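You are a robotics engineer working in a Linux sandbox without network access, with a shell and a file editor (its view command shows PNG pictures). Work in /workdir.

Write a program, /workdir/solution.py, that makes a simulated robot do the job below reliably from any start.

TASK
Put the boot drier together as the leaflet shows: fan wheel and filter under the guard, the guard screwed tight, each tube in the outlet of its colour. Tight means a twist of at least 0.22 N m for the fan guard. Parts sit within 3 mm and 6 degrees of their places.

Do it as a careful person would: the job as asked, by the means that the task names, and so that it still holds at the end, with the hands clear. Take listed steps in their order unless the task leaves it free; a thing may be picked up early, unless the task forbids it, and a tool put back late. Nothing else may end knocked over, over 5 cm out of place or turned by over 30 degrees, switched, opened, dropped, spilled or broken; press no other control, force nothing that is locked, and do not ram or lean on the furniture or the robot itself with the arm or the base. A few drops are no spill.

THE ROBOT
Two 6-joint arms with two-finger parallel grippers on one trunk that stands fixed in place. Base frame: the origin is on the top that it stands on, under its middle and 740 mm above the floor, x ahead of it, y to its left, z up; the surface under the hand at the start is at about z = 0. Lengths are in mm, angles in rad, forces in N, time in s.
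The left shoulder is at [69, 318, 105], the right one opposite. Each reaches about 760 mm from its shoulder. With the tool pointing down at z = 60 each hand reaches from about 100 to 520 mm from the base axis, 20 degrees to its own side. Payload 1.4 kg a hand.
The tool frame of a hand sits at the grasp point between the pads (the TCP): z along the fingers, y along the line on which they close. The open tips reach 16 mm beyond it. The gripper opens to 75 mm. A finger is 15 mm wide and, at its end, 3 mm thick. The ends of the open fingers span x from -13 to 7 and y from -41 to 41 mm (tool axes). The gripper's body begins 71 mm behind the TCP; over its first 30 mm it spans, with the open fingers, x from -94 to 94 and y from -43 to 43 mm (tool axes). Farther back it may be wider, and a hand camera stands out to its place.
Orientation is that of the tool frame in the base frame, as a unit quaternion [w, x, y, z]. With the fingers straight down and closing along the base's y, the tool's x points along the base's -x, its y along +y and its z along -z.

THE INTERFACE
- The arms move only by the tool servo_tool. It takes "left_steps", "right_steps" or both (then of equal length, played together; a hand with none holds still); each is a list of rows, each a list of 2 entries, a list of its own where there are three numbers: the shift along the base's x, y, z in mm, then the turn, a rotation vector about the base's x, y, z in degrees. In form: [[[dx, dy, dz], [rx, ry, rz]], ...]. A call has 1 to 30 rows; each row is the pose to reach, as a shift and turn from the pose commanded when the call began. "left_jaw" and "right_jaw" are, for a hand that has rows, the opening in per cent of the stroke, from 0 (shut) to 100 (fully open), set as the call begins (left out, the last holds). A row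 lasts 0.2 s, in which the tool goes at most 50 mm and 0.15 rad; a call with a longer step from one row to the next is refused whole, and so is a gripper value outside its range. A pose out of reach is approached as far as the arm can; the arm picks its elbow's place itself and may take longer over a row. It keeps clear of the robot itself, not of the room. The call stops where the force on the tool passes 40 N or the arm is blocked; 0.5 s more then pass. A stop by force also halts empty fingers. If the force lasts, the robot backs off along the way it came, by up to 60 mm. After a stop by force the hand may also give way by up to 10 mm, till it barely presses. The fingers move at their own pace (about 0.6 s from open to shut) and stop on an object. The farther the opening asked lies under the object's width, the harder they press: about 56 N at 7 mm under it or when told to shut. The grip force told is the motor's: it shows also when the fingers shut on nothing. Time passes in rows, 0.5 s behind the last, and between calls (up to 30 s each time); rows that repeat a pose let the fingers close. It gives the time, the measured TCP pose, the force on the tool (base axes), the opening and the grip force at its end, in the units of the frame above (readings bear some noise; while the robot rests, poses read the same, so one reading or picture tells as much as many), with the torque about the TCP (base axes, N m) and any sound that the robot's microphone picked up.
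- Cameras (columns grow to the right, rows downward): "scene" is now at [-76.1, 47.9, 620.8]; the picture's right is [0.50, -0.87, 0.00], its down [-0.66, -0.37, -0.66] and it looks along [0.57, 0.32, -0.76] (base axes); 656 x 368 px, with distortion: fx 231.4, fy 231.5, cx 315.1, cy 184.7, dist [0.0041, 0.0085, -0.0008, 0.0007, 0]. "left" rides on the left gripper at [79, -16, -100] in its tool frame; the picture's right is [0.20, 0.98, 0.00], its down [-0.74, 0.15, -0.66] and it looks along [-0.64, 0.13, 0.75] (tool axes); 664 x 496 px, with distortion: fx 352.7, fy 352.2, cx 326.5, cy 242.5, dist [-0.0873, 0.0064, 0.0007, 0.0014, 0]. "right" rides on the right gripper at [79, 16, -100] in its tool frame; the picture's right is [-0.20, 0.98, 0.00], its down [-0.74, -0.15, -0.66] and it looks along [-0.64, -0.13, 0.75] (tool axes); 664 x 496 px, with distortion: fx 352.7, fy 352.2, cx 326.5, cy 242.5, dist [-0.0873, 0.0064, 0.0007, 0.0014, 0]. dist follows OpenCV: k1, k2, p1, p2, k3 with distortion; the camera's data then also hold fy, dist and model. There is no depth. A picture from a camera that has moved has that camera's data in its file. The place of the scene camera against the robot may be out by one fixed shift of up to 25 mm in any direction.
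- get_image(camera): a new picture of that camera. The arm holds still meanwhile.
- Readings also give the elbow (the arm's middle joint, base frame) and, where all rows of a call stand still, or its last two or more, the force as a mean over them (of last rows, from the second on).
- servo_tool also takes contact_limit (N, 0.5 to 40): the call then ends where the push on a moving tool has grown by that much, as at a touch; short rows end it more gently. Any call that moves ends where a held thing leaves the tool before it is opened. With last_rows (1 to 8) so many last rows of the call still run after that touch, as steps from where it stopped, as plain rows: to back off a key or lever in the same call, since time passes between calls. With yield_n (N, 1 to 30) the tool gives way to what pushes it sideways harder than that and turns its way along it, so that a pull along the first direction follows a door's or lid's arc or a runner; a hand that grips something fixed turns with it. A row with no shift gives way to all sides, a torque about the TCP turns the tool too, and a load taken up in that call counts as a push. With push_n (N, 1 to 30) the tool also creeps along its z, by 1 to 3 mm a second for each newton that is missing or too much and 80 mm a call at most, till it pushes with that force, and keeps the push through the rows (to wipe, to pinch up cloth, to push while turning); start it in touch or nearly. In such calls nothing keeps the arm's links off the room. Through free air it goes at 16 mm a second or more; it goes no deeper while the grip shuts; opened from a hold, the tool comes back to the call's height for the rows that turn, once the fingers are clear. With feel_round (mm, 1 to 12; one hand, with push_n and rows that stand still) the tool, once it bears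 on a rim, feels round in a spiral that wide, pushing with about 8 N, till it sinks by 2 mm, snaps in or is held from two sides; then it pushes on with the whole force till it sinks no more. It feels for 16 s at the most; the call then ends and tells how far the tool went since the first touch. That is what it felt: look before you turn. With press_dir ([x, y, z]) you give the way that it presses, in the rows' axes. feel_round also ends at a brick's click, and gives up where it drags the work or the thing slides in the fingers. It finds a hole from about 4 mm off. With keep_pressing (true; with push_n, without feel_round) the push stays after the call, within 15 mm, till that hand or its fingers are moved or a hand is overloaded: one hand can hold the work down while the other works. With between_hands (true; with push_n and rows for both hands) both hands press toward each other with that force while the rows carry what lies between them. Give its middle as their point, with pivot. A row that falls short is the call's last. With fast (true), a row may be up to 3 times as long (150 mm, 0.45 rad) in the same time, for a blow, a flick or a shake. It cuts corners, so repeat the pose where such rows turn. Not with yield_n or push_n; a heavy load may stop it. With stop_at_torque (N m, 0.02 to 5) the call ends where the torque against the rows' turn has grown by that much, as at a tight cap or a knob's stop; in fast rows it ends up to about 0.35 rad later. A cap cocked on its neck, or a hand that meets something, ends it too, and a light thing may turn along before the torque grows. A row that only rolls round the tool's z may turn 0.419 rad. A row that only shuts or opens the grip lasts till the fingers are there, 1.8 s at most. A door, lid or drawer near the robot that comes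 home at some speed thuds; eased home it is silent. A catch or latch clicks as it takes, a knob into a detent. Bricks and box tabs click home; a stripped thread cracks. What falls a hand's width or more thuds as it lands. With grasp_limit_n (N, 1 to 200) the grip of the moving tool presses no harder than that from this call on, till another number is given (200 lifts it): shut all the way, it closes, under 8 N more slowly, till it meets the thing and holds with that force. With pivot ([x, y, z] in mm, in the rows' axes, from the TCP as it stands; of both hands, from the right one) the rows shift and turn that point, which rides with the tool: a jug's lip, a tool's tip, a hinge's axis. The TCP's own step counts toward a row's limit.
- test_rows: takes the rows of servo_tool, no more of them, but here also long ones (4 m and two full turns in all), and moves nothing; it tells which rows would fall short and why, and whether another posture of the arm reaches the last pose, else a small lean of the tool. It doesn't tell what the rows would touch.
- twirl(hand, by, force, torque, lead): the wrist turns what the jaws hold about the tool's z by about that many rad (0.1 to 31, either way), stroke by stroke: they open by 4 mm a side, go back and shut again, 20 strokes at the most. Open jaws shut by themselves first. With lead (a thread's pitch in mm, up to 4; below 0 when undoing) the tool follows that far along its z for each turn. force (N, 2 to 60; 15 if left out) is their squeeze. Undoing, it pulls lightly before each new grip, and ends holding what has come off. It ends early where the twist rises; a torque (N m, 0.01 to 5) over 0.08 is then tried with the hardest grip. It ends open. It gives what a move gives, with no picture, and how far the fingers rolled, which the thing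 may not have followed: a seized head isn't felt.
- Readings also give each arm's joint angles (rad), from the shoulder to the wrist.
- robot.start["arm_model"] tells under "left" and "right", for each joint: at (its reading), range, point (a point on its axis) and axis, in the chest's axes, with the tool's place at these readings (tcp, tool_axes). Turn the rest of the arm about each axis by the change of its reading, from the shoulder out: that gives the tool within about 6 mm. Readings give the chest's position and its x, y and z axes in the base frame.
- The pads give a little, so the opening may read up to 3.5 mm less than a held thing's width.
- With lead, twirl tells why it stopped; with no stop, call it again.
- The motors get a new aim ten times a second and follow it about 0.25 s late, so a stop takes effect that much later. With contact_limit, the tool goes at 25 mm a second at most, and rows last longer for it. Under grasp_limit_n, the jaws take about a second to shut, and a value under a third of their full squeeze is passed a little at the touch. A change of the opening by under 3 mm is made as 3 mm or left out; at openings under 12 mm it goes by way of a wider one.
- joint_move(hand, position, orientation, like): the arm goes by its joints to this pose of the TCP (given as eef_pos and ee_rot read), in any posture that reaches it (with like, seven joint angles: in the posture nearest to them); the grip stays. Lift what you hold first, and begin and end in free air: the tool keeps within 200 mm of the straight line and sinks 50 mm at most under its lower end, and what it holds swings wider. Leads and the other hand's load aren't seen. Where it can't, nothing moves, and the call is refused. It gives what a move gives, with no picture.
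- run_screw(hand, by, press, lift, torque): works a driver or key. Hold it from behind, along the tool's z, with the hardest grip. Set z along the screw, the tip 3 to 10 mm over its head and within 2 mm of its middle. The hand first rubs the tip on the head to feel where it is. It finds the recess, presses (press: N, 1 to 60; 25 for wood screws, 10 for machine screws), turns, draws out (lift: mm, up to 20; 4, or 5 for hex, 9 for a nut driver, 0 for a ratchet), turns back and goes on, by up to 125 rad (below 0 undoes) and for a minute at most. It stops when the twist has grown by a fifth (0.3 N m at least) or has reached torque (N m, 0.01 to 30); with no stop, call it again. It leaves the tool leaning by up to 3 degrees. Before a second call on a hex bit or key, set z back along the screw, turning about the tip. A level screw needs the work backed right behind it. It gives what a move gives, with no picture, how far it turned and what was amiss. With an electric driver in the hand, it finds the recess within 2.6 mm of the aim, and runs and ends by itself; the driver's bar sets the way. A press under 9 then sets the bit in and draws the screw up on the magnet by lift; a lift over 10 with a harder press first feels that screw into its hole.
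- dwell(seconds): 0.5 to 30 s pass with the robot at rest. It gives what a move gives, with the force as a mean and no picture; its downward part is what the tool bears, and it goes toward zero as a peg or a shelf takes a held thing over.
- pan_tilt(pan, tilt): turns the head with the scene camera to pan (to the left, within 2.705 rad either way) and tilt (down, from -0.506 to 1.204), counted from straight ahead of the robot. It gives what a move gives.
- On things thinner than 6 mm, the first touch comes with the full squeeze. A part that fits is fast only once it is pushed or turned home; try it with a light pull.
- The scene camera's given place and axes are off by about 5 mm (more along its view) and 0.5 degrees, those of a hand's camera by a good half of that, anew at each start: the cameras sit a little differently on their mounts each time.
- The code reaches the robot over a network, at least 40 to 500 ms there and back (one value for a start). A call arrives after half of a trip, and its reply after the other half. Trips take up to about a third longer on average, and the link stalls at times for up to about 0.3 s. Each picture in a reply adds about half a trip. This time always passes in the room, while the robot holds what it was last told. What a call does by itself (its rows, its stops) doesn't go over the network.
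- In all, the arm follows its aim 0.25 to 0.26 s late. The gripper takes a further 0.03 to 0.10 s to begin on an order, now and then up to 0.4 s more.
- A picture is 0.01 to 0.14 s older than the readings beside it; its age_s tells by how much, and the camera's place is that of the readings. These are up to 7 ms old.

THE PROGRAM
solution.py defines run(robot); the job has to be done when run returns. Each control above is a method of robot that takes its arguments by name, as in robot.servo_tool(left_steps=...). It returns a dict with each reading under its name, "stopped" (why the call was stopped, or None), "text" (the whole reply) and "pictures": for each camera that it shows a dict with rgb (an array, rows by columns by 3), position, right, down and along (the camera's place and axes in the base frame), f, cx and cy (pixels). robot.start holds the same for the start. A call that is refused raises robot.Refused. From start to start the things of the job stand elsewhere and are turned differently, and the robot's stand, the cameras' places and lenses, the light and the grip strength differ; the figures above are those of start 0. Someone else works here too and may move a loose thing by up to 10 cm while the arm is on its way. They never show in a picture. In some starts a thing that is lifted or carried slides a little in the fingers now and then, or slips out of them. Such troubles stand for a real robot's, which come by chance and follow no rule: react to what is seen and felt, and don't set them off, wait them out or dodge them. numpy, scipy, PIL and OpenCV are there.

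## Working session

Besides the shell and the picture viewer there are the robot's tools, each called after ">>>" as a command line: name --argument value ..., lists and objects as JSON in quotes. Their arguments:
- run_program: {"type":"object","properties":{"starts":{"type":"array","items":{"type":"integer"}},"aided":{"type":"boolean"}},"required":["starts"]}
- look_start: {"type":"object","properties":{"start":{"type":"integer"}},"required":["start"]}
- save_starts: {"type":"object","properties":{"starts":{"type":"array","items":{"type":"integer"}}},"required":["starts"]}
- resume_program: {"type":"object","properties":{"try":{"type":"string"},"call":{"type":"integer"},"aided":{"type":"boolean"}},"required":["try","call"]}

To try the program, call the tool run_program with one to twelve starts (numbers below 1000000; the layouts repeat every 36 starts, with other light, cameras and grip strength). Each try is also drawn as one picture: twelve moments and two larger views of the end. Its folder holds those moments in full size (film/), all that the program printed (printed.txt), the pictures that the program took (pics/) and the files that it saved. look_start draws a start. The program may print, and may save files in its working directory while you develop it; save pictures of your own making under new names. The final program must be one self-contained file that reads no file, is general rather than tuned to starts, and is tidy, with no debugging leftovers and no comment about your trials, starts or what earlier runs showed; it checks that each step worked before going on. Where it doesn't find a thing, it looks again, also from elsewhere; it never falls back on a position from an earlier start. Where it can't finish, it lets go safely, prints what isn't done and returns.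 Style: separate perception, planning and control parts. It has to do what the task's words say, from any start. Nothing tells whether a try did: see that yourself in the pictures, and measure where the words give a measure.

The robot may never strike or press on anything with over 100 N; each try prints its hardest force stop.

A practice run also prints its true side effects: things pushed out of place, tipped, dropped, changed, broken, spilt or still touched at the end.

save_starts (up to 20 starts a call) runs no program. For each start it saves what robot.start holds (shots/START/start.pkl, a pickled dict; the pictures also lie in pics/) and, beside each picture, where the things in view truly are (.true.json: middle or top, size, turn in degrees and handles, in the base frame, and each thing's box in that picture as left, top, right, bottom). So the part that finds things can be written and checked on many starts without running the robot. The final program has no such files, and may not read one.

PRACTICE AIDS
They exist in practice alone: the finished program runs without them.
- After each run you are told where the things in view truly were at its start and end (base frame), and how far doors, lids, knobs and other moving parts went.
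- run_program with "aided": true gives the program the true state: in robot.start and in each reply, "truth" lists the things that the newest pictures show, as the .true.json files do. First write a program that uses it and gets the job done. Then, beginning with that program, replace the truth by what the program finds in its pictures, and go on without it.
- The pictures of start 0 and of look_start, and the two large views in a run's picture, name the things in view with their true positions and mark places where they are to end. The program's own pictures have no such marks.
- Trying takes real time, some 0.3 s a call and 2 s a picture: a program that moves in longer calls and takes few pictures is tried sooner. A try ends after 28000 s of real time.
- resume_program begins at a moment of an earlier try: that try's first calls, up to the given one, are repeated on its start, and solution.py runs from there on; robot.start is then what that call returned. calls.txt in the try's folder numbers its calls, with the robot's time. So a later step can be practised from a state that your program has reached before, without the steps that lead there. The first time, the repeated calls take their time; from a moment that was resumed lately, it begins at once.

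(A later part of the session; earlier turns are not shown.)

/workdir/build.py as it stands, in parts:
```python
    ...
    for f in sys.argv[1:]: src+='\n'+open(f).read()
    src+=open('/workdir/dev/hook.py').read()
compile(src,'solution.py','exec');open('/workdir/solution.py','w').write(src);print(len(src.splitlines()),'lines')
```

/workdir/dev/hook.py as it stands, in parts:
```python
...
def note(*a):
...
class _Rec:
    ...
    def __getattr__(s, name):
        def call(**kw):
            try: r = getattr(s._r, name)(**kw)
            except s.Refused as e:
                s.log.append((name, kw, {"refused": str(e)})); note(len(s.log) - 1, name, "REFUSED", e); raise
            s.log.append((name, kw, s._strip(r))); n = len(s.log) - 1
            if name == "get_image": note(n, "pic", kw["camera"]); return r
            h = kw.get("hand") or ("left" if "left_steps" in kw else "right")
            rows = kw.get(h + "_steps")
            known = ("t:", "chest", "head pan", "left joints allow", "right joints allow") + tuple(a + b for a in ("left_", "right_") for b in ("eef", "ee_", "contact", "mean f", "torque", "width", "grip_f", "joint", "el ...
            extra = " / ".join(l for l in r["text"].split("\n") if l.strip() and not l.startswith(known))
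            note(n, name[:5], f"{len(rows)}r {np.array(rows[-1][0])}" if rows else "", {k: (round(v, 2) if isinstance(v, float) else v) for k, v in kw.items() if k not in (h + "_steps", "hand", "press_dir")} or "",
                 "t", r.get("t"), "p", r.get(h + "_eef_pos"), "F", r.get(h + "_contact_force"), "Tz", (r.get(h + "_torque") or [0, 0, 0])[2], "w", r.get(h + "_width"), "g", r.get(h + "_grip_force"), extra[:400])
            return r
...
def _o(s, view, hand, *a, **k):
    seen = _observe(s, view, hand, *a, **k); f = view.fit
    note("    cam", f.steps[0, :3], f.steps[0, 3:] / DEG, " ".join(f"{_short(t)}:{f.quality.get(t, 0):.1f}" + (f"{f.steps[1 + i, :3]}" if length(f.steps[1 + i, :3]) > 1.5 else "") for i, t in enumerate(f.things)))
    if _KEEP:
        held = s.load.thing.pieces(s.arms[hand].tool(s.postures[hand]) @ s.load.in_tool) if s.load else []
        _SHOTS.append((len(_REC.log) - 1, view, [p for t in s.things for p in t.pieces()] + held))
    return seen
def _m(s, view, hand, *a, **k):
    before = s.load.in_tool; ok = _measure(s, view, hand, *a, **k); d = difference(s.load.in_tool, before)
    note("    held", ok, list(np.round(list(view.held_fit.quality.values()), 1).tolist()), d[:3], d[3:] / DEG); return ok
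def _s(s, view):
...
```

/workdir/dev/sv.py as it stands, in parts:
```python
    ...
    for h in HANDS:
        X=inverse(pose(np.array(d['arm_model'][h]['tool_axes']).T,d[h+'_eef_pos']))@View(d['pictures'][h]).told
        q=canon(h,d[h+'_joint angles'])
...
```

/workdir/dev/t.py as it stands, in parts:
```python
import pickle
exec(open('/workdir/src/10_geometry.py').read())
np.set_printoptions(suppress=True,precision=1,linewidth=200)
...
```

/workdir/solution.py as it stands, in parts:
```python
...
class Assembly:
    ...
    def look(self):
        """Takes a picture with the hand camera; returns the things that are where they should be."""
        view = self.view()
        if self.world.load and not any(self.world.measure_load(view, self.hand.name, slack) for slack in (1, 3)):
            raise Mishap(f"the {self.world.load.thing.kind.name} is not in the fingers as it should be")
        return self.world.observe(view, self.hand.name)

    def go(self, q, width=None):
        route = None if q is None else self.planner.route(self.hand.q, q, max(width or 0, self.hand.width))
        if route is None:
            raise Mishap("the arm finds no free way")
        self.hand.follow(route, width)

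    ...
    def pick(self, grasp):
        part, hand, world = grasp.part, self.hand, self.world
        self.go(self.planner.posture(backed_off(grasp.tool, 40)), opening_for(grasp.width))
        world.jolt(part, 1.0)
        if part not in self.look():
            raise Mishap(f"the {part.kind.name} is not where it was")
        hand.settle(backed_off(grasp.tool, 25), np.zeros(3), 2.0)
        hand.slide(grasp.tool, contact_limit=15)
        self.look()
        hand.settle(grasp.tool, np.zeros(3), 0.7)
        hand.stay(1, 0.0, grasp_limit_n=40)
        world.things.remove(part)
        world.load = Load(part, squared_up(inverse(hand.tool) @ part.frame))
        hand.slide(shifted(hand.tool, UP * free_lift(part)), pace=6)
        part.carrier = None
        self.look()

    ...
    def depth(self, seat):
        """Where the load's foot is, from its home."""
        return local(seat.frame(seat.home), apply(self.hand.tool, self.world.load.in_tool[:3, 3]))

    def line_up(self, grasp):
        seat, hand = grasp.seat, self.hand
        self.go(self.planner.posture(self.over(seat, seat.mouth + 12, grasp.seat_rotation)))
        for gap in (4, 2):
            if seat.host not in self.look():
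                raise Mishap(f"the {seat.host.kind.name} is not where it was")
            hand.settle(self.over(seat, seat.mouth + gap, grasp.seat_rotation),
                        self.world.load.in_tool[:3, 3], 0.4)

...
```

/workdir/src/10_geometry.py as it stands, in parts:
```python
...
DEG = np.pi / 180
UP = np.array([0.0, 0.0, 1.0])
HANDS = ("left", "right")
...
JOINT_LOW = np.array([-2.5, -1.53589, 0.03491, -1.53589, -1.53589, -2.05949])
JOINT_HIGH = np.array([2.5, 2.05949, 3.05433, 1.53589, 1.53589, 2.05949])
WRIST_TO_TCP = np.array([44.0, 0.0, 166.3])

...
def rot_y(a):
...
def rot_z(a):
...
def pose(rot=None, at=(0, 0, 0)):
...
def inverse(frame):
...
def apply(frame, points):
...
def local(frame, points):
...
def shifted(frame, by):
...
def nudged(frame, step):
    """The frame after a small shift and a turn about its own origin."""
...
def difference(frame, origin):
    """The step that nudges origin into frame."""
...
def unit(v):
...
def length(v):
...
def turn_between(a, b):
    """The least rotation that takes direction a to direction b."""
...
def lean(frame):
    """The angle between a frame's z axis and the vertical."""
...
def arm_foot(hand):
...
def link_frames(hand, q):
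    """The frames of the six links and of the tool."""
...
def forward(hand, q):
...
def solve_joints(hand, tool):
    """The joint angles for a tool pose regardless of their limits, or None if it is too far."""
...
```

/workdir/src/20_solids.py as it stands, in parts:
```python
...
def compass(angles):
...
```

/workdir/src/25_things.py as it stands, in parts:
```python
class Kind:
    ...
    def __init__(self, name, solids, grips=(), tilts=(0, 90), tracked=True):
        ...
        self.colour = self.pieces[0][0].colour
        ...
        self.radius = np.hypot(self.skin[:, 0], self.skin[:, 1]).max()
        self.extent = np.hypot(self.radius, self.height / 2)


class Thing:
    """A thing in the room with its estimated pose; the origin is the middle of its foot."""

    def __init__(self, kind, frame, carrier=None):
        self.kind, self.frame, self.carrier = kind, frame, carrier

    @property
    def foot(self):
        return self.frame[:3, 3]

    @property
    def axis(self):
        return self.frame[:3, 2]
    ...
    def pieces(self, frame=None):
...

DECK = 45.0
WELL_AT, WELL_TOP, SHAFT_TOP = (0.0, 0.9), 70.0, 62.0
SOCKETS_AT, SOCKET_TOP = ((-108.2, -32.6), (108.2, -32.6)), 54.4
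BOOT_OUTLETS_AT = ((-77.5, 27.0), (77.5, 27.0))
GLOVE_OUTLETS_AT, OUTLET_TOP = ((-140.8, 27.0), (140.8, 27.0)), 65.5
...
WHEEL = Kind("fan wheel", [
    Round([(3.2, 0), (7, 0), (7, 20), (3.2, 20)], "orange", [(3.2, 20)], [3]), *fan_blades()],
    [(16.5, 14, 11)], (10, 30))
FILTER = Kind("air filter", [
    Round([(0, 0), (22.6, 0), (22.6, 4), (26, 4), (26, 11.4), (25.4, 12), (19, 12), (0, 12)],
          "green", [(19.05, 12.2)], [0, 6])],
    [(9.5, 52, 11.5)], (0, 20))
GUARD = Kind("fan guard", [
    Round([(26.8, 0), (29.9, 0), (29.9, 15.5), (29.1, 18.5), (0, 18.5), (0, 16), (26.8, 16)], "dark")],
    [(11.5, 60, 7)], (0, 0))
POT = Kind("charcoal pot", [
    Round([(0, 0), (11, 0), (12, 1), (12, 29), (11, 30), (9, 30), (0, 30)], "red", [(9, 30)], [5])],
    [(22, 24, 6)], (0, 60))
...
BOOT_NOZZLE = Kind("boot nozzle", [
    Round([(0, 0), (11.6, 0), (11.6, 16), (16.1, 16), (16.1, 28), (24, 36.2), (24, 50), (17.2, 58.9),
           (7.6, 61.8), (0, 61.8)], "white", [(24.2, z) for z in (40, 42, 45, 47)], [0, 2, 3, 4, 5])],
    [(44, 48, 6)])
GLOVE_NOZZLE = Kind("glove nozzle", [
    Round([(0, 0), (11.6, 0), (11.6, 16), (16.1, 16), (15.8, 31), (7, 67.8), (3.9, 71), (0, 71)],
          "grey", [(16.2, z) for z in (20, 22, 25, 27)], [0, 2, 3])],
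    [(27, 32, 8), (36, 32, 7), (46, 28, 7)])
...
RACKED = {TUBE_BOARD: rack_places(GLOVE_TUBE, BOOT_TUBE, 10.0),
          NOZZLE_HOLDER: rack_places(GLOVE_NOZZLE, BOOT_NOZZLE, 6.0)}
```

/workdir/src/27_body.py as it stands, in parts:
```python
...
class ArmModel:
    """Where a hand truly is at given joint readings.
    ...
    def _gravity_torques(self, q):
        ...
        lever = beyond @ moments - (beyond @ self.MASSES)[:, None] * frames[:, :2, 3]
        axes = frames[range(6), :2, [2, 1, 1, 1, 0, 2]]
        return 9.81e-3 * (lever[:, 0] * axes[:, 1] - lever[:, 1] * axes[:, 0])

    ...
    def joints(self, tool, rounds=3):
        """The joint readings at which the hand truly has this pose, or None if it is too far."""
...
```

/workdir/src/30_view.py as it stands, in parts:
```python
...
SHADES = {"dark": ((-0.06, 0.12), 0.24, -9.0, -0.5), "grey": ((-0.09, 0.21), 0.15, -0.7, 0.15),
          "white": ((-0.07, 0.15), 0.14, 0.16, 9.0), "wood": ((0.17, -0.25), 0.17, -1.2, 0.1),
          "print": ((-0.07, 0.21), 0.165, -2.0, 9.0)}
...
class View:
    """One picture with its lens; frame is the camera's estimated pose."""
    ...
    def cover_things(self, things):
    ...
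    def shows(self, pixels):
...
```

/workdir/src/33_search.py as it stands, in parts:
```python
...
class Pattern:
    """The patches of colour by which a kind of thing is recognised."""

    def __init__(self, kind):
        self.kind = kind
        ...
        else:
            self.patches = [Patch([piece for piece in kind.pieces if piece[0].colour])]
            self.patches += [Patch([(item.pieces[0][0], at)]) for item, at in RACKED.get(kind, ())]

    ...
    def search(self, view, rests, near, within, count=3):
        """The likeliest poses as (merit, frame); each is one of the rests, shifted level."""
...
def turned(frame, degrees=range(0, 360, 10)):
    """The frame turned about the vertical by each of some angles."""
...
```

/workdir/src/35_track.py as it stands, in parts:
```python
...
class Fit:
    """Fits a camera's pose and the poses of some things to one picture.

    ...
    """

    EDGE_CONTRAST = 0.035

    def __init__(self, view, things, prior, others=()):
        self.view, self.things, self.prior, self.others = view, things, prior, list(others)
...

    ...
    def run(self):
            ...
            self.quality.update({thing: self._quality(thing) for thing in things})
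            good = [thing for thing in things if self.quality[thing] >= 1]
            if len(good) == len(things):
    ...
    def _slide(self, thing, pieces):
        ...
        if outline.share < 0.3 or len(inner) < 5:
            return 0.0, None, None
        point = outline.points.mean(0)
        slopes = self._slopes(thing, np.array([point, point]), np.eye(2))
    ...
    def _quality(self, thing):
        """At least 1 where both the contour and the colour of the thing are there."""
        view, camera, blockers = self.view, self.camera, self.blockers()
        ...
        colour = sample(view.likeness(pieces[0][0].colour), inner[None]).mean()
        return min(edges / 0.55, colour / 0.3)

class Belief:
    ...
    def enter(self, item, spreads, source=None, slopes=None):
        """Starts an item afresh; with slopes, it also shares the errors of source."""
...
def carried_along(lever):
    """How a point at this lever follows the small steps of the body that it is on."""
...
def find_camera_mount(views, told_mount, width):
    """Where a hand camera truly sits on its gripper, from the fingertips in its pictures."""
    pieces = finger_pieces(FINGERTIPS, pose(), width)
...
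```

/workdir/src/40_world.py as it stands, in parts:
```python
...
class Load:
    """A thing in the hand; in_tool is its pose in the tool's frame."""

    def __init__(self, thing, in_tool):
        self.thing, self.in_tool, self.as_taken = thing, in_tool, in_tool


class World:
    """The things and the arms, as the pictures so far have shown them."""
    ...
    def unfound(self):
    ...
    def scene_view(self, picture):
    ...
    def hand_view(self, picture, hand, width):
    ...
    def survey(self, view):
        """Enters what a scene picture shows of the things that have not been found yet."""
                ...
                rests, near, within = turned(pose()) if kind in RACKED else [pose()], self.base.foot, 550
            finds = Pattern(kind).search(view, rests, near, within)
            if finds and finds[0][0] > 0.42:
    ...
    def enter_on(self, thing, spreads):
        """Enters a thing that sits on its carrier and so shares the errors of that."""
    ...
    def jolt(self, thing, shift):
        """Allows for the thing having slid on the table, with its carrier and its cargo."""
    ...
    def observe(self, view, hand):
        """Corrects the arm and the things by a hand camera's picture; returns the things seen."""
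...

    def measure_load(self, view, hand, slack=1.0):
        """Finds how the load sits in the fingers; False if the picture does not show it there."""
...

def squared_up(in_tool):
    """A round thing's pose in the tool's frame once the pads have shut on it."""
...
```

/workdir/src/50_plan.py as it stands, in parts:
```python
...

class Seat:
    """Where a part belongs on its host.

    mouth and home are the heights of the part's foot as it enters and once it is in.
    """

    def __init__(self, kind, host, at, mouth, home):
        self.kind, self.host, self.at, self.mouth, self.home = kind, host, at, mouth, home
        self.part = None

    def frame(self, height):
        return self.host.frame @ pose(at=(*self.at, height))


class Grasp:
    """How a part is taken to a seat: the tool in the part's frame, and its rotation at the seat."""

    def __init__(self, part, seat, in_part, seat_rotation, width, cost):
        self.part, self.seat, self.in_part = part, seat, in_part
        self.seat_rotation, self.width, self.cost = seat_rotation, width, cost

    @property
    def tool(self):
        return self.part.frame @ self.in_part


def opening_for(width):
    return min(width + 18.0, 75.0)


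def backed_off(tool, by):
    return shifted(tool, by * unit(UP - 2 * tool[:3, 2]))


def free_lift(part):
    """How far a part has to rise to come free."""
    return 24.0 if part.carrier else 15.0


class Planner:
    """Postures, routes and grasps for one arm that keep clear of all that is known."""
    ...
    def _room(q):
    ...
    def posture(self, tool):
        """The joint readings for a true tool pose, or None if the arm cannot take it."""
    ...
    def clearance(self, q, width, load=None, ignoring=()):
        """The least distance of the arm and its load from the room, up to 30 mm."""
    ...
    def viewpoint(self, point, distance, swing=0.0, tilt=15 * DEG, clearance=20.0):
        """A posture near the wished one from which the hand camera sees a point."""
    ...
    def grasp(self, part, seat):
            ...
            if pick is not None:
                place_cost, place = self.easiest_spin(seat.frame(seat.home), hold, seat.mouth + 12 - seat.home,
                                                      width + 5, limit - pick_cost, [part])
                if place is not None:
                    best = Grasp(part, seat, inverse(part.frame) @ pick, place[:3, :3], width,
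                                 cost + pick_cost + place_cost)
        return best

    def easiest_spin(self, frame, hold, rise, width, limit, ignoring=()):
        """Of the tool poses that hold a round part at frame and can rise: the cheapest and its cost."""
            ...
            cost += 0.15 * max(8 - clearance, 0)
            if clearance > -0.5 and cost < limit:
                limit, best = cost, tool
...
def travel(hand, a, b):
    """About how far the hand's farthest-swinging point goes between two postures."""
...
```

```bash
cd /workdir; cp -r src src_012; python - <<'E'
import re
def sub(f,a,b,n=1):
    s=open(f).read(); assert a in s,(f,a); open(f,'w').write(s.replace(a,b,n))
sub('src/30_view.py','"white": ((-0.07, 0.15), 0.14, 0.16, 9.0)','"white": ((-0.07, 0.15), 0.13, 0.03, 9.0)')

# ---- things: resting poses
sub('src/25_things.py','''        self.extent = np.hypot(self.radius, self.height / 2)
''','''        self.extent = np.hypot(self.radius, self.height / 2)

    @functools.cached_property
    def rests(self):
        """The poses in which a round part can lie still on a level surface."""
        corners = np.vstack([solid.corners for solid, _ in self.pieces])
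        half = np.c_[np.hypot(corners[:, 0], corners[:, 1]), corners[:, 2]]
        hull = ConvexHull(np.vstack([half, half * [-1, 1]]).round(2))
        rests = []
        for (a, b), (r, z, offset) in zip(hull.points[hull.simplices], hull.equations):
            share = ([0, self.skin[:, 2].mean()] - a) @ (b - a) / length(b - a) ** 2
            if r > -1e-6 and 0 < share < 1 and length(b - a) > 6:
                rests.append(pose(rot_y(np.pi - np.arctan2(r, z)), -offset * UP))
        return rests
''')

# ---- search: pattern with cargo
sub('src/33_search.py','''    """The patches of colour by which a kind of thing is recognised."""

    def __init__(self, kind):''','''    """The patches of colour by which a kind of thing, with what it carries, is recognised."""

    def __init__(self, kind, cargo=()):''')
sub('src/33_search.py','for item, at in RACKED.get(kind, ())]','for item, at in cargo]')

# ---- fit: keep both shares
sub('src/35_track.py','''            good = [thing for thing in things if self.quality[thing] >= 1]''','''            good = [thing for thing in things if (self.quality[thing] >= self.GOOD).all()]''')
sub('src/35_track.py','''    EDGE_CONTRAST = 0.035
''','''    EDGE_CONTRAST = 0.035
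    GOOD = (0.55, 0.3)
''')
sub('src/35_track.py','''"""At least 1 where both the contour and the colour of the thing are there."""''','''"""The shares of the thing's contour and of its colour that the picture shows."""''')
sub('src/35_track.py','''            return 0.0
        miss, contrast''','''            return np.zeros(2)
        miss, contrast''')
sub('src/35_track.py','return min(edges / 0.55, colour / 0.3)','return np.array([edges, colour])')

# ---- world
f='src/40_world.py'
sub(f,'''    def __init__(self, thing, in_tool):
        self.thing, self.in_tool, self.as_taken = thing, in_tool, in_tool
''','''    def __init__(self, thing, in_tool, width):
        self.thing, self.in_tool, self.as_taken, self.width = thing, in_tool, in_tool, width

    @property
    def foot(self):
        return self.in_tool[:3, 3]

    def tool_for(self, foot, axis, rotation):
        """The tool pose nearest to a rotation that gives the load this foot and axis."""
        rot = turn_between(rotation @ self.in_tool[:3, 2], axis) @ rotation
        return pose(rot, foot - rot @ self.foot)
''')
sub(f,'Pattern(kind).search(view, rests, near, within)','Pattern(kind, RACKED.get(kind, ())).search(view, rests, near, within)')
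s=open(f).read()
a=s.index('    def measure_load');b=s.index('def squared_up')
s=s[:a]+'''    def measure_load(self, view, hand):
        """Finds how the load sits in the fingers; False if the picture does not show it there."""
        load, tool = self.load, self.arms[hand].tool(self.postures[hand])
        thing, best = load.thing, 0.0
        for slack in (1, 4, 10):
            thing.frame = tool @ load.as_taken
            spreads = np.array([0.4 * slack, 0.5, 0.4 * slack, 1 * DEG, 2 * DEG * slack, 1 * DEG])
            slopes = (carried_along(thing.foot - apply(tool, 8 * UP))
                      @ np.kron(np.eye(2), tool[:3, :3]) * spreads)
            slopes = np.c_[slopes, np.kron(np.diag([1.5, 5 * DEG]), thing.axis[:, None])]
            fit = Fit(view, [thing], np.pad(slopes @ slopes.T, (6, 0)))
            if fit.run() and fit.quality[thing][0] > best + 0.05:
                best, load.in_tool = fit.quality[thing][0], inverse(tool) @ fit.frame(thing)
                if slack > 1:
                    load.as_taken = load.in_tool
            note("    slack", slack, fit.quality[thing].round(2).tolist())  # DEV
            if best > 0.9:
                break
        return best > 0

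    def forget(self, thing):
        """Takes a part whose place is no longer known out of the room."""
        if thing in self.things:
            self.things.remove(thing)
        thing.carrier = None

    def sightings(self, view, thing, within):
        """Where a part may lie on the table in a picture, as (merit, frame), the likeliest first."""
        view.cover_things(other for other in self.things if other.kind.colour == thing.kind.colour)
        pattern = Pattern(thing.kind)
        finds = [find for rest in thing.kind.rests
                 for find in pattern.search(view, [rest] if abs(rest[2, 2]) > 0.99 else turned(rest),
                                            thing.middle, within)]
        return sorted((find for find in finds if find[0] > 0.3), key=lambda find: -find[0])

    def seek(self, view, thing):
        """Enters a forgotten part again if a hand camera's picture shows it."""
        others = [piece for other in self.things for piece in other.pieces()]
        spreads = np.array([3, 3, 0.5, 1.5 * DEG, 1.5 * DEG, 6 * DEG])
        fits = []
        for _, frame in self.sightings(view, thing, 600)[:6]:
            guess = Thing(thing.kind, frame)
            fit = Fit(view, [guess], np.diag(np.r_[np.zeros(6), spreads] ** 2), others)
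            if fit.run():
                fits.append((fit.quality[guess] @ (1, 0.5), fit.frame(guess)))
            note("    guess", _, frame[:3, 3], frame[:3, 2], fit.quality[guess].round(2).tolist())  # DEV
        if fits:
            thing.frame = max(fits, key=lambda entry: entry[0])[1]
            self.things.append(thing)
            self.belief.enter(thing, spreads)
        return bool(fits)


'''+s[b:]
open(f,'w').write(s)

# ---- planning
f='src/50_plan.py'
s=open(f).read()
a=s.index('class Seat');b=s.index('def opening_for')
s=s[:a]+'''class Seat:
    """Where a part belongs on its host.

    free, mouth and home are heights of the part's foot: clear of the host, where it can get
    stuck on a rim, and once it is in. cant is the lean with which it finds the mouth best
    (below 0 for a part that goes over the rim), and play how far the host gives way sideways.
    """

    def __init__(self, kind, host, at, free, mouth, home, cant, play=0.0):
        self.kind, self.host, self.at, self.part = kind, host, at, None
        self.free, self.mouth, self.home, self.cant, self.play = free, mouth, home, cant, play

    def frame(self, height):
        return self.host.frame @ pose(at=(*self.at, height))

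    def offset(self, point):
        """Where a point is from the foot's home."""
        return local(self.frame(self.home), point)


class Grasp:
    """How a part is taken; in_part is the tool's pose in the part's frame."""

    def __init__(self, part, in_part, width, cost):
        self.part, self.in_part, self.width, self.cost = part, in_part, width, cost

    @property
    def tool(self):
        return self.part.frame @ self.in_part


class Entry:
    """How a load goes into its seat.

    It lands canted and short of the middle, with its low edge in the mouth, and is drawn along
    way, so that the rim centres it. Then it is set upright.
    """

    HOVER = 9.0

    def __init__(self, seat, load, rotation, way, cant):
        self.seat, self.load, self.rotation, self.way, self.cant = seat, load, rotation, way, cant
        self.lead = -4.5 if cant else 0.0

    def tool(self, along, height, canted):
        frame = self.seat.frame(height)
        axis = unit(frame[:3, 2] + np.tan(self.cant * canted) * self.way)
        return self.load.tool_for(frame[:3, 3] + along * self.way, axis, self.rotation)

    def above(self, gap):
        return self.tool(self.lead, self.seat.free + gap, 1)

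    def sweep(self):
        """The rows from above the seat into its mouth, as (tool pose, force)."""
        free, mouth, play, side = self.seat.free, self.seat.mouth, self.seat.play, bool(self.cant)
        return self._rows((self.lead, free + 4, 1, 0, 0), [
            (3 + int(free - mouth) // 3, (self.lead, mouth, 1, 0, 2.0)), (7, (play, mouth, 1, 0, 2.5)),
            (4, (play, mouth - 1, 1, 1.5 * side, 3)), (5, (play, mouth - 2, 0, side, 3)),
            (3, (0, mouth - 3, 0, 0, 3))])

    def press(self, height, force):
        """The rows that press the load home from a height and ease off again."""
        home = self.seat.home
        return self._rows((0, height, 0, 0, 3), [
            (1 + int(abs(height - home)) // 3, (0, home, 0, 0, 3)), (3, (0, home, 0, 0, force)),
            (2, (0, home, 0, 0, force)), (3, (0, home, 0, 0, 1))])

    def _rows(self, start, legs):
        """A state holds along, height, canted, and the force along the way and downward."""
        states = [start]
        for count, state in legs:
            states += list(np.linspace(states[-1], state, count + 1)[1:])
        return [(self.tool(*state[:3]), state[3] * self.way - state[4] * UP) for state in states[1:]]


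'''+s[b:]
s=s.replace('''seat.mouth + 12 - seat.home,''','''seat.free + 12 - seat.home,''')
s=s.replace('''                    best = Grasp(part, seat, inverse(part.frame) @ pick, place[:3, :3], width,
                                 cost + pick_cost + place_cost)
        return best
''','''                    best = Grasp(part, inverse(part.frame) @ pick, width, cost + pick_cost + place_cost)
        return best

    def entry(self, seat, load):
        """The easiest way to put the load into the seat, or None."""
        _, tool = self.easiest_spin(seat.frame(seat.home), inverse(load.in_tool),
                                    seat.free + 4 - seat.home, load.width + 5, 50, least=-3.0)
        if tool is None:
            return None
        ahead = unit(np.cross(tool[:3, 1], UP))
        best, limit = None, np.inf
        for share, (turn, cost) in itertools.product((1, 0.5, 0), ((0, 0), (180, 0.15), (90, 0.5), (270, 0.5))):
            entry = Entry(seat, load, tool[:3, :3], rot_z(turn * DEG) @ ahead, seat.cant * share)
            postures = [self.arm.joints(tool) for tool in (entry.above(entry.HOVER),
                                                           entry.tool(seat.play + 3, seat.mouth - 3, 1))]
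            cost += 1.5 * (1 - share) + max(map(self.strain, postures))
            if cost < limit:
                cost += 0.4 * max(6 - self.clearance(postures[1], load.width), 0)
                if cost < limit:
                    best, limit = entry, cost
        return best

    def turning_range(self, frame, hold):
        """How far a hold can be spun about a frame's z axis, back and ahead, with open fingers."""
        ends = []
        for step in (-8 * DEG, 8 * DEG):
            angle = 0.0
            while abs(angle) < 2.2:
                q = self.posture(frame @ pose(rot_z(angle + step)) @ hold)
                if q is None or self._room(q).min() < 0.12 or self.clearance(q, 75.0) < 3.0:
                    break
                angle += step
            ends.append(angle)
        return ends
''')
s=s.replace('def easiest_spin(self, frame, hold, rise, width, limit, ignoring=()):','def easiest_spin(self, frame, hold, rise, width, limit, ignoring=(), least=-0.5):')
s=s.replace('if clearance > -0.5 and cost < limit:','if clearance > least and cost < limit:')
open(f,'w').write(s)
E
cat > src/60_control.py <<'E'
# ======================================================================================
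# Control
# ======================================================================================


class Mishap(Exception):
    """A step did not go as planned."""


def read_tool(reply, hand):
    w, x, y, z = reply[hand + "_ee_rot"]
    return pose(Rotation.from_quat([x, y, z, w]).as_matrix(), reply[hand + "_eef_pos"])


class Hand:
    """Moves one arm. read is the pose that it reports, aim the one that it was last sent to."""

    ROW_TRAVEL, MOST_ROWS = 32.0, 30
    STIFFNESS = np.array([80e3, 80e3, 80e3, 20e3, 15e3, 10e3])  # N mm / rad

    def __init__(self, robot, arm):
        self.robot, self.arm, self.name = robot, arm, arm.hand
        self._take(robot.start)
        self.aim = self.read

    def _take(self, reply):
        self.reply, self.read = reply, read_tool(reply, self.name)
        self.q = solve_joints(self.name, self.read)
        self.width = reply[self.name + "_width"]
        self.twist = reply[self.name + "_torque"][2]

    @property
    def tool(self):
        """Where the tool truly is."""
        return self.arm.tool(self.q)

    def aim_for(self, tool, force=(0, 0, 0), point=(0, 0, 0)):
        """The aim at which the soft joints hold a true tool pose and press at a point of the tool."""
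        q = self.arm.joints(tool)
        if q is None:
            raise Mishap("a pose is out of reach")
        frames = np.array(link_frames(self.name, q)[:6])
        levers = np.cross(frames[range(6), :3, JOINT_AXES], apply(tool, point) - frames[:, :3, 3])
        return forward(self.name, (q + levers @ force / self.STIFFNESS).clip(JOINT_LOW + 0.01, JOINT_HIGH - 0.01))

    def servo(self, aims, width=None, **options):
        """Sends the arm through some poses, one a row; True if a stop that was asked for ended it."""
        steps = [difference(aim, self.aim) for aim in aims]
        options[self.name + "_steps"] = [[step[:3].tolist(), (step[3:] / DEG).tolist()] for step in steps]
        if width is not None:
            options[self.name + "_jaw"] = float(np.clip(width / 0.75, 0, 100))
        try:
            self._take(self.robot.servo_tool(**options))
        except self.robot.Refused as refusal:
            raise Mishap(f"a move was refused: {refusal}") from None
        stopped = self.reply["stopped"]
        self.aim = self.read if stopped or "out of reach" in self.reply["text"] else aims[-1]
        if stopped and not ("stop_at_torque" in options and "torque" in stopped):
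            raise Mishap(stopped)
        return bool(stopped)

    def follow(self, route, width=None):
        """Goes through some postures in free air, easing in and out of each."""
        postures = []
        for a, b in zip(route, route[1:]):
            count = int(travel(self.name, a, b) / self.ROW_TRAVEL) + 3
            pace = np.minimum(np.minimum(np.arange(count), np.arange(count)[::-1]) * 0.4 + 0.3, 1)
            postures += [a + share * (b - a) for share in pace.cumsum() / pace.sum()]
        for chunk in np.array_split(postures, (len(postures) - 1) // self.MOST_ROWS + 1):
            self.servo([forward(self.name, q) for q in chunk], width)
        self.aim = nudged(self.aim, 0.3 * difference(self.read, self.aim))

    def steer(self, aim, pace, width=None, **options):
        """Moves the aim along a straight line, by pace mm a row."""
        step = difference(aim, self.aim)
        count = min(int(max(length(step[:3]), 250 * length(step[3:])) / pace) + 1, self.MOST_ROWS)
        self.servo([nudged(self.aim, step * (k + 1) / count) for k in range(count)], width, **options)

    def slide(self, tool, pace=15.0, width=None, **options):
        """Goes straight to a true tool pose."""
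        self.steer(self.aim_for(tool), pace, width, **options)

    def settle(self, tool, within, point=(0, 0, 0)):
        """Goes to a true tool pose, till a point of the tool is within limits along its axes."""
        if length(apply(tool, point) - apply(self.tool, point)) > 3:
            self.slide(tool)
        for _ in range(3):
            miss = apply(tool, point) - apply(self.tool, point)
            if (abs(miss @ tool[:3, :3]) < within).all():
                break
            self.servo([shifted(self.aim, 0.7 * miss)])

    def bear(self, rows, point, **options):
        """Goes through true tool poses, pressing at a point of the tool with the force of each."""
        return self.servo([self.aim_for(tool, force, point) for tool, force in rows], **options)

    def stir(self, radius):
        """Spirals out to a radius and back, level."""
        radii = np.r_[np.linspace(1.2, radius, 24), np.linspace(radius, 0, 7)[1:]]
        self.servo([shifted(self.aim, r * compass(k * np.pi / 3.5)) for k, r in enumerate(radii)])

    def open(self, width):
        self.servo([self.aim], width)

    def shut(self, force):
        self.servo([self.aim], 0.0, grasp_limit_n=force)


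E
cat > src/70_job.py <<'E'
# ======================================================================================
# The job
# ======================================================================================


class Assembly:
    def __init__(self, robot):
        self.robot, start = robot, robot.start
        arms = {}
        for hand in HANDS:
            tool = pose(np.array(start["arm_model"][hand]["tool_axes"]).T, start[hand + "_eef_pos"])
            arms[hand] = ArmModel(hand, inverse(tool) @ View(start["pictures"][hand]).told)
        self.hands = {hand: Hand(robot, arms[hand]) for hand in HANDS}
        self.world = World(arms, {hand: self.hands[hand].q for hand in HANDS})
        self.hand = self.planner = None
        self.parts, self.seats = [], []

    # ---- looking

    def picture(self, camera):
        return self.robot.get_image(camera=camera)["pictures"][camera]

    def view(self):
        return self.world.hand_view(self.picture(self.hand.name), self.hand.name, self.hand.width)

    def look(self):
        """Takes a picture with the hand camera; returns the things that are where they should be."""
        view = self.view()
        if self.world.load and not self.world.measure_load(view, self.hand.name):
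            raise Mishap(f"the {self.world.load.thing.kind.name} is not in the fingers as it should be")
        return self.world.observe(view, self.hand.name)

    def go(self, q, width=None):
        route = None if q is None else self.planner.route(self.hand.q, q, max(width or 0, self.hand.width))
        if route is None:
            raise Mishap("the arm finds no free way")
        self.hand.follow(route, width)

    def get_bearings(self):
        world = self.world
        world.survey(world.scene_view(self.robot.start["pictures"]["scene"]))
        name = min(HANDS, key=lambda hand: length(world.base.foot - arm_foot(hand)))
        self.hand, self.planner = self.hands[name], Planner(world, name)
        arm, views = self.hand.arm, []
        high = self.hand.q - [0, 0.25, 0.1, 0, 0, 0]
        self.hand.follow([self.hand.q, high], 75.0)
        for along, distance, swing, tilt in ((0, 290, 0, 15), (-60, 260, 35, 15), (60, 260, -35, 15),
                                             (0, 230, 0, 35), (90, 190, 25, 5), (-90, 190, -25, 5)):
            point = apply(world.base.frame, (along, -20, DECK))
            self.go(self.planner.viewpoint(point, distance, swing * DEG, tilt * DEG))
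            picture = self.picture(name)
            views.append(View(picture))
            if len(views) in (1, 3):
                arm.mount = find_camera_mount(views, arm.told_mount, self.hand.width)
            world.observe(world.hand_view(picture, name, self.hand.width), name)
            if world.unfound():
                world.survey(world.scene_view(self.picture("scene")))
        self.parts = [thing for thing in world.things if thing.kind.grips]

    def find(self, part):
        """Looks for a part that is not where it was, first there and then round about."""
        world, last = self.world, part.middle * [1, 1, 0]
        world.forget(part)
        spots = [last] + [last + 170 * way for way in compass(np.arange(6) * np.pi / 3)]
        for spot in spots:
            q = self.planner.viewpoint(spot, 270, tilt=5 * DEG)
            if q is None:
                continue
            self.go(q, 75.0)
            for _, frame in world.sightings(self.view(), part, 600)[:1]:
                self.go(self.planner.viewpoint(Thing(part.kind, frame).middle, 190, tilt=5 * DEG))
                if world.seek(self.view(), part):
                    return
        raise Mishap(f"the {part.kind.name} is nowhere to be seen")

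    # ---- handling

    def fetch(self, seat):
        """Takes up a part for the seat."""
        world = self.world
        parts = [part for part in self.parts
                 if part.kind is seat.kind and all(part is not other.part for other in self.seats)]
        for part in parts:
            if part in world.things and part not in world.seen_closely:
                self.go(self.planner.viewpoint(part.middle, 220), 75.0)
                self.look()
            if part not in world.things or part not in world.seen_closely:
                self.find(part)
        grasps = [grasp for grasp in (self.planner.grasp(part, seat) for part in parts) if grasp]
        if not grasps:
            raise Mishap(f"the hand cannot get at the {seat.kind.name}")
        grasp = min(grasps, key=lambda grasp: grasp.cost)
        note("==", seat.kind.name, "cost", grasp.cost, "tilt", 180 - lean(grasp.in_part) / DEG, "h", grasp.in_part[2, 3])  # DEV
        self.pick(grasp)

    def pick(self, grasp):
        part, hand, world = grasp.part, self.hand, self.world
        self.go(self.planner.posture(backed_off(grasp.tool, 40)), opening_for(grasp.width))
        world.jolt(part, 1.5)
        if part not in self.look():
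            world.seen_closely.discard(part)
            raise Mishap(f"the {part.kind.name} is not where it was")
        hand.slide(backed_off(grasp.tool, 28))
        hand.slide(grasp.tool, contact_limit=20)
        self.look()
        hand.settle(grasp.tool, (1.0, 1.2, 1.3))
        hand.shut(40)
        if abs(hand.width - grasp.width + 1.5) > 4:
            world.seen_closely.discard(part)
            raise Mishap(f"the fingers missed the {part.kind.name}")
        world.load, lift = Load(part, squared_up(inverse(hand.tool) @ part.frame), grasp.width), free_lift(part)
        world.forget(part)
        hand.slide(shifted(hand.tool, UP * lift), pace=6)
        self.look()

    def depth(self, seat):
        """Where the load's foot is, from its home."""
        return seat.offset(apply(self.hand.tool, self.world.load.foot))

    def line_up(self, seat):
        """Brings the load over its seat; returns how it is to go in."""
        hand, load = self.hand, self.world.load
        entry = self.planner.entry(seat, load)
        if entry is None:
            raise Mishap(f"the hand cannot bring the {seat.kind.name} to its place")
        self.go(self.planner.posture(entry.above(entry.HOVER)))
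        for _ in range(3):
            before = entry.above(4)
            if seat.host not in self.look():
                raise Mishap(f"the {seat.host.kind.name} is not where it was")
            hand.settle(entry.above(4), (2.0, 1.0, 2.0) if entry.cant else (0.7, 0.7, 1.5), load.foot)
            if length(difference(entry.above(4), before)[:3]) < 2.5:
                break
        note("  entry", entry.cant / DEG, entry.way @ hand.tool[:3, :3], self.depth(seat))  # DEV
        return entry

    def insert(self, seat):
        hand, foot = self.hand, self.world.load.foot
        entry = self.line_up(seat)
        caught = seat.mouth - seat.home - 2.2
        hand.bear(entry.sweep(), foot)
        note("  swept", self.depth(seat), caught)  # DEV
        if self.depth(seat)[2] > caught:
            hand.stir(5)
            note("  stirred", self.depth(seat))  # DEV
        if self.depth(seat)[2] > caught:
            raise Mishap(f"the {seat.kind.name} stays on the rim")
        for force in (7, 14):
            hand.bear(entry.press(seat.home + self.depth(seat)[2], force), foot)
            note("  pressed", self.depth(seat))  # DEV
            if self.depth(seat)[2] < 2.5:
                return
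        raise Mishap(f"the {seat.kind.name} does not go all the way in")

    def screw(self, seat):
        """Turns the guard, stroke by stroke, till it is tight."""
        hand, load = self.hand, self.world.load
        axis = pose(at=apply(hand.tool, load.foot))
        hold = inverse(axis) @ load.tool_for(axis[:3, 3], UP, hand.tool[:3, :3])
        last, first = self.planner.turning_range(axis, hold)
        angle = turned_by = 0.0

        def rows(angles, force):
            sunk = shifted(axis, -UP * min(turned_by * THREAD_LEAD, 6.0))
            return [(sunk @ pose(rot_z(a)) @ hold, -force * UP) for a in angles]

        note("  range", last, first)  # DEV
        for _ in range(60):
            if angle < last + 0.15:
                hand.bear(rows([angle], 0), load.foot)
                hand.open(75.0)
                hand.bear(rows(np.linspace(angle, first, 30), 0), load.foot)
                hand.shut(200)
                angle = first
            before = hand.tool
            stopped = hand.bear(rows(np.arange(angle, last, -0.07)[:hand.MOST_ROWS], 2.5), load.foot, stop_at_torque=0.25)
            twists = []
            for more in (0.065, 0.07, 0.075) if stopped or hand.twist > 0.3 else ():
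                at = angle + difference(hand.tool, before)[5]
                hand.bear(rows([at - more], 0), load.foot)
                twists.append(hand.twist)
            step = difference(hand.tool, before)[5]
            angle, turned_by = angle + step, turned_by - step
            note("  stroke", angle, turned_by, twists)  # DEV
            if twists and np.median(twists) > 0.45:
                hand.steer(hand.read, 6)
                return
            if turned_by > 30:
                break
        raise Mishap("the fan guard does not get tight")

    def release(self, seat):
        hand, world, load = self.hand, self.world, self.world.load
        part = load.thing
        part.frame, part.carrier = hand.tool @ load.in_tool, seat.host
        hand.open(load.width + (5 if part.kind is WHEEL else 14))
        world.load, seat.part = None, part
        world.jolt(seat.host, 1.5)
        world.enter_on(part, [1, 1, 1.5, 2 * DEG, 2 * DEG, 0])
        hand.slide(shifted(hand.tool, 20 * UP) if part.kind is WHEEL else backed_off(hand.tool, 30), pace=8)
        self.go(self.planner.viewpoint(part.middle, 185, 0, 5 * DEG, 12), 75.0)
        seen = self.look()
        note("  placed", part in seen, seat.offset(part.foot), lean(part.frame) / DEG)  # DEV

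    def recover(self):
        hand, world = self.hand, self.world
        if world.load and hand.width < world.load.width - 9:
            world.load.thing.frame, world.load = hand.tool @ world.load.in_tool, None
        hand.steer(hand.read, 8)
        if not world.load:
            hand.open(hand.width + 10)
        hand.slide(shifted(hand.tool, 25 * UP), 6)
        world.jolt(world.base, 3.0)

    def fill(self, seat):
        self.seats.append(seat)
        for _ in range(5):
            try:
                if not self.world.load:
                    self.fetch(seat)
                self.insert(seat)
                if seat.kind is GUARD:
                    self.screw(seat)
                self.release(seat)
                return seat.part
            except Mishap:
                self.recover()
        raise Mishap("gave up")

    def run(self):
        self.get_bearings()
        base = self.world.base
        self.fill(Seat(WHEEL, base, WELL_AT, WELL_TOP, SHAFT_TOP, DECK, 0))
        self.fill(Seat(FILTER, base, WELL_AT, WELL_TOP, WELL_TOP, WELL_TOP - 4, 3 * DEG))
        self.fill(Seat(GUARD, base, WELL_AT, WELL_TOP + 8, WELL_TOP + 8, 67.3, -3 * DEG))
        for at in SOCKETS_AT:
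            self.fill(Seat(POT, base, at, SOCKET_TOP, SOCKET_TOP, DECK, 8 * DEG))
        tubes = [self.fill(Seat(kind, base, at, OUTLET_TOP, OUTLET_TOP, DECK, 8 * DEG))
                 for kind, places in ((GLOVE_TUBE, GLOVE_OUTLETS_AT), (BOOT_TUBE, BOOT_OUTLETS_AT)) for at in places]
        for tube in tubes:
            top = tube.kind.height
            self.fill(Seat(GLOVE_NOZZLE if tube.kind is GLOVE_TUBE else BOOT_NOZZLE, tube, (0, 0),
                           top, top, top - 16, 8 * DEG, top / 30))


def run(robot):
    Assembly(robot).run()
E
python - <<'E'
def sub(f,a,b,n=1):
    s=open(f).read(); assert a in s,(f,a); open(f,'w').write(s.replace(a,b,n))
sub('/workdir/src/10_geometry.py','WRIST_TO_TCP =','JOINT_AXES = [2, 1, 1, 1, 0, 2]\nWRIST_TO_TCP =')
sub('/workdir/src/27_body.py','[2, 1, 1, 1, 0, 2]','JOINT_AXES')
sub('/workdir/src/25_things.py','DECK = 45.0\n','DECK = 45.0\nTHREAD_LEAD = 2.0 / (2 * np.pi)\n')
f='/workdir/dev/hook.py'
sub(f,'{f.quality.get(t, 0):.1f}','{min(f.quality.get(t, np.zeros(2)) / f.GOOD):.1f}')
sub(f,'list(np.round(list(view.held_fit.quality.values()), 1).tolist()), ','')
sub(f,'known = ("t:",','known = ("t:", "stops so far",')
E
python build.py; grep -o "stopped in.*" runs/012_start0/notes.txt; python -c "
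import pickle
for r in ('012','015'):
  for n,k,x in pickle.load(open(f'runs/{r}_start0/log.pkl','rb')):
    if x.get('stopped'): print(repr(x['stopped']))
"; cd dev; python -c "
from lib import *
for k in (WHEEL,FILTER,GUARD,POT,GLOVE_TUBE,BOOT_NOZZLE,GLOVE_NOZZLE): print(k.name,[(round(lean(r)/DEG),round(r[2,3],1)) for r in k.rests])"
```

```text
1972 lines
'stopped in row 1 (left hand): the force on the tool passed its limit at 40 N (the readings are from after the stop); the commanded pose is now the measured one'
'stopped in row 1 (left hand): the force on the tool passed its limit at 44 N (the readings are from after the stop); the commanded pose is now the measured one'
fan wheel [(180, np.float64(20.0)), (144, np.float64(20.3)), (0, np.float64(-0.0))]
air filter [(180, np.float64(12.0)), (90, np.float64(26.0)), (0, np.float64(-0.0))]
fan guard [(0, np.float64(-0.0)), (180, np.float64(18.5)), (90, np.float64(29.9))]
charcoal pot [(90, np.float64(12.0)), (180, np.float64(30.0)), (0, np.float64(-0.0))]
glove tube [(0, np.float64(-0.0)), (90, np.float64(14.9)), (180, np.float64(70.0))]
boot nozzle [(71, np.float64(11.0)), (0, np.float64(-0.0)), (180, np.float64(61.8)), (163, np.float64(61.4)), (127, np.float64(49.4))]
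glove nozzle [(91, np.float64(16.4)), (0, np.float64(-0.0)), (180, np.float64(71.0)), (103, np.float64(22.6))]
```

```bash
cd /workdir; sed -n '/^125 /,/^161 /p' runs/012_start0/notes.txt | grep -v "^K\|^   " | cut -c1-190
```

```text
125 servo 15r [ 141.  -103.    49.9]  t 248.70 p [483.8, 336.1, 97.7] F [-1.2, 0.5, -0.9] Tz -0.01 w 22.70 g 31.60 
126 pic left
127 servo 1r [-0.1 -0.7 -9. ]  t 250.20 p [485.2, 335.0, 90.7] F [7.0, 0.2, 1.4] Tz -0.01 w 22.70 g 31.10 
128 servo 1r [-1.  -2.  -1.5]  t 251.20 p [484.1, 331.9, 86.0] F [1.3, 1.3, 0.4] Tz -0.03 w 22.70 g 31.70 
129 servo 1r [-0.   0.5  2.2]  t 252.10 p [484.0, 331.8, 86.5] F [5.8, 0.4, -0.1] Tz -0.04 w 22.70 g 32.30 
130 servo 1r [0.  0.6 1.8]  t 253.10 p [483.4, 334.2, 87.1] F [-3.4, 0.5, -1.0] Tz 0.02 w 22.70 g 31.60 
131 servo 1r [ 0.5 -1.3  1.3]  t 254.00 p [483.3, 331.9, 88.5] F [0.3, -0.3, 0.2] Tz 0.02 w 22.70 g 31.50 
132 pic left
133 servo 1r [ 0.7  0.4 -1.1]  t 255.60 p [483.7, 332.2, 88.4] F [-1.1, 0.3, 0.7] Tz 0.02 w 22.70 g 32.00 
134 servo 1r [ 0.3  0.1 -1.1]  t 256.60 p [483.7, 331.8, 88.7] F [0.0, 0.0, -0.7] Tz -0.02 w 22.70 g 31.70 
135 servo 1r [ 0.3  0.4 -1.3]  t 257.50 p [484.1, 333.1, 88.9] F [-2.1, 0.0, 0.2] Tz -0.01 w 22.70 g 31.30 
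136 servo 1r [-0.  -0.6 -1.4]  t 258.50 p [484.9, 331.7, 89.3] F [-2.1, 0.0, 0.2] Tz -0.05 w 22.70 g 31.80 
137 servo 6r [  0.   -0.  -10.2]  t 260.40 p [484.8, 332.3, 82.2] F [-0.6, 0.3, 0.7] Tz -0.02 w 22.70 g 31.90 
  after slide [-0.5  0.6  6.5] 9.40
138 servo 2r [-0.   1.4 -4.6]  t 261.50 p [484.9, 333.8, 77.1] F [0.4, 0.3, 2.3] Tz 0.05 w 22.70 g 31.10 
  after down [-1.6 -0.4  1.4]
139 servo 2r [ 0. -0. -6.]  t 262.70 p [484.8, 333.0, 77.1] F [3.0, 0.5, 6.9] Tz -0.02 w 22.70 g 31.20 
  after push [-1.2  0.2  1.3]
140 servo 2r [ 0. -0. -6.]  t 263.80 p [484.5, 334.4, 76.7] F [4.0, 0.2, 9.4] Tz 0.09 w 22.70 g 31.60 
  after push [-2.  -0.9  0.9]
141 servo 2r [ 0. -0. -6.]  t 265.00 p [484.3, 333.8, 76.1] F [-1.2, 0.4, 8.9] Tz 0.06 w 22.70 g 32.20 
  after push [-1.6 -0.4  0.2]
142 servo 4r [-0.5  1.6 21.4]  t 266.50 p [483.7, 334.1, 77.8] F [-1.8, 0.3, -0.4] Tz 0.04 w 22.70 g 31.80 
  after relax [-1.5 -1.1  1.9]
143 servo 1r [0. 0. 0.] {'left_jaw': 50.67} t 267.70 p [484.1, 334.4, 77.9] F [-1.7, -0.6, 0.0] Tz 0.00 w 37.80 g 0.00 
144 servo 4r [-7.   0.1 31. ]  t 269.20 p [479.1, 334.5, 101.9] F [-1.1, -0.2, -1.5] Tz 0.01 w 37.80 g 0.20 
145 servo 4r [-7.1 -7.2 16.9] {'left_jaw': 100.0} t 270.80 p [471.1, 329.7, 125.6] F [-6.7, -0.7, -3.2] Tz 0.01 w 74.90 g 0.00 
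146 pic left
  placed True [-1.7 -0.5  1.2] 1.00
== charcoal pot cost 0.96 tilt 10.00 h 27.91
147 servo 11r [-241.1   30.6  -53.4] {'left_jaw': 56.0} t 275.20 p [231.5, 357.3, 70.7] F [1.4, 0.2, 0.6] Tz 0.01 w 41.80 g 0.00 
148 pic left
149 servo 2r [  1.5   0.6 -14.9]  t 276.90 p [232.9, 358.5, 57.4] F [2.4, 0.9, 1.8] Tz -0.02 w 41.80 g 0.10 
150 servo 1r [-1.9 -0.5 -1.4]  t 277.80 p [230.5, 358.4, 54.7] F [1.5, -0.2, -0.1] Tz 0.00 w 41.80 g 0.00 
151 servo 2r [  4.4   1.5 -23.7] {'contact_limit': 15} t 279.30 p [234.1, 359.3, 38.3] F [-2.2, -1.6, 0.7] Tz -0.01 w 41.80 g 0.00 left hand out of reach, approached as far as the arm can: r
152 pic left
153 servo 1r [-0.7 -0.9 -7.4]  t 280.70 p [234.0, 359.2, 38.3] F [-0.1, 0.5, 0.0] Tz -0.01 w 41.80 g 0.00 left hand out of reach, approached as far as the arm can: row 1 (row 1: the arm woul
154 servo 1r [-0.5 -0.7 -5.8]  t 281.70 p [234.0, 359.2, 38.3] F [-0.3, -0.4, -0.2] Tz 0.01 w 41.80 g 0.10 left hand out of reach, approached as far as the arm can: row 1 (row 1: the arm wou
155 servo 1r [-0.5 -0.7 -5.8]  t 282.60 p [234.0, 359.2, 38.3] F [0.0, 0.3, -0.5] Tz -0.01 w 41.80 g 0.20 left hand out of reach, approached as far as the arm can: row 1 (row 1: the arm woul
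156 servo 1r [-0.5 -0.7 -5.8]  t 283.60 p [234.0, 359.2, 38.3] F [-0.3, -0.7, 0.9] Tz 0.03 w 41.80 g 0.10 left hand out of reach, approached as far as the arm can: row 1 (row 1: the arm woul
157 servo 1r [-0.5 -0.7 -5.8]  t 284.50 p [234.0, 359.2, 38.2] F [-0.7, 0.5, 1.0] Tz 0.00 w 41.80 g 0.10 left hand out of reach, approached as far as the arm can: row 1 (row 1: the arm would
158 servo 1r [0. 0. 0.] {'grasp_limit_n': 40, 'left_jaw': 0.0} t 286.60 p [233.8, 359.7, 38.3] F [0.3, -0.3, -0.1] Tz 0.01 w 22.30 g 33.60 
159 servo 3r [-0.1  0.4 15.2]  t 287.90 p [233.0, 359.9, 50.2] F [-0.3, 0.4, -2.4] Tz -0.01 w 22.30 g 33.50 
160 pic left
161 servo 16r [  97.3 -186.1   49.7]  t 292.50 p [329.7, 175.1, 101.3] F [-0.8, 0.8, -0.9] Tz -0.03 w 22.30 g 33.60 
```

>>> run_program --starts '[0]'

```text
start 0: the program ran to its end; ended at 210 s after 111 calls; force stops 0; side effects: airer guard is still touched; picture: runs/016_start0/film.png
truly, at the start (base frame, mm): fan wheel middle [381.0, 386.0, 10.0], turned -122.0 degrees; air filter middle [333.0, 331.0, 6.0], turned -120.0 degrees; charcoal pot middle [343.0, 433.0, 15.0], turned -97.0 degrees; charcoal pot middle [234.0, 355.0, 15.0], turned -172.0 degrees; glove tube middle [547.0, 583.0, 45.0], turned -95.0 degrees; glove nozzle middle [265.0, 28.0, 42.0], turned -115.0 degrees; boot tube middle [626.0, 576.0, 60.0], turned -95.0 degrees; boot nozzle middle [337.0, -6.0, 37.0], turned -115.0 degrees; boot tube middle [620.0, 506.0, 60.0], turned -95.0 degrees; boot nozzle middle [307.0, -69.0, 37.0], turned -115.0 degrees; glove tube middle [541.0, 513.0, 45.0], turned -95.0 degrees; glove nozzle middle [235.0, -35.0, 42.0], turned -115.0 degrees; fan guard middle [257.0, 274.0, 10.0], turned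 -127.0 degrees; nozzle holder middle [286.0, -21.0, 11.0], turned -115.0 degrees; tube board middle [583.0, 544.0, 11.0], turned -95.0 degrees
truly, at the end (base frame, mm): air filter middle [432.0, 234.0, 72.0], turned -146.0 degrees; glove nozzle middle [265.0, 28.0, 42.0], turned -115.0 degrees; boot tube middle [626.0, 576.0, 60.0], turned -95.0 degrees; boot nozzle middle [337.0, -6.0, 37.0], turned -115.0 degrees; boot tube middle [620.0, 506.0, 60.0], turned -95.0 degrees; boot nozzle middle [307.0, -69.0, 37.0], turned -115.0 degrees; glove tube middle [541.0, 513.0, 45.0], turned -95.0 degrees; glove nozzle middle [235.0, -35.0, 42.0], turned -115.0 degrees; fan guard middle [428.0, 235.0, 115.0], turned -132.0 degrees; blower base middle [431.0, 233.0, 35.0], turned -135.0 degrees; leaflet middle [722.0, 123.0, 133.0], turned -153.0 degrees; nozzle holder middle [286.0, -21.0, 11.0], turned -115.0 degrees; tube board middle [583.0, 544.0, 11.0], turned -95.0 degrees
Traceback (most recent call last):
  File "solution.py", line 1966, in run
    try: _run(_REC)
         ~~~~^^^^^^
  File "solution.py", line 1915, in run
    Assembly(robot).run()
    ~~~~~~~~~~~~~~~~~~~^^
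  File "solution.py", line 1903, in run
    self.fill(Seat(GUARD, base, WELL_AT, WELL_TOP + 8, WELL_TOP + 8, 67.3, -3 * DEG))
    ~~~~~~~~~^^^^^^^^^^^^^^^^^^^^^^^^^^^^^^^^^^^^^^^^^^^^^^^^^^^^^^^^^^^^^^^^^^^^^^^^
  File "solution.py", line 1896, in fill
    raise Mishap("gave up")
<run_path>.Mishap: gave up

calls 112 mishaps ['the fan wheel is not where it was', 'the fan guard stays on the rim', 'the fan guard stays on the rim', 'the fan guard stays on the rim', 'the fan guard stays on the rim', 'the fan guard stays on the rim', 'gave up']
```

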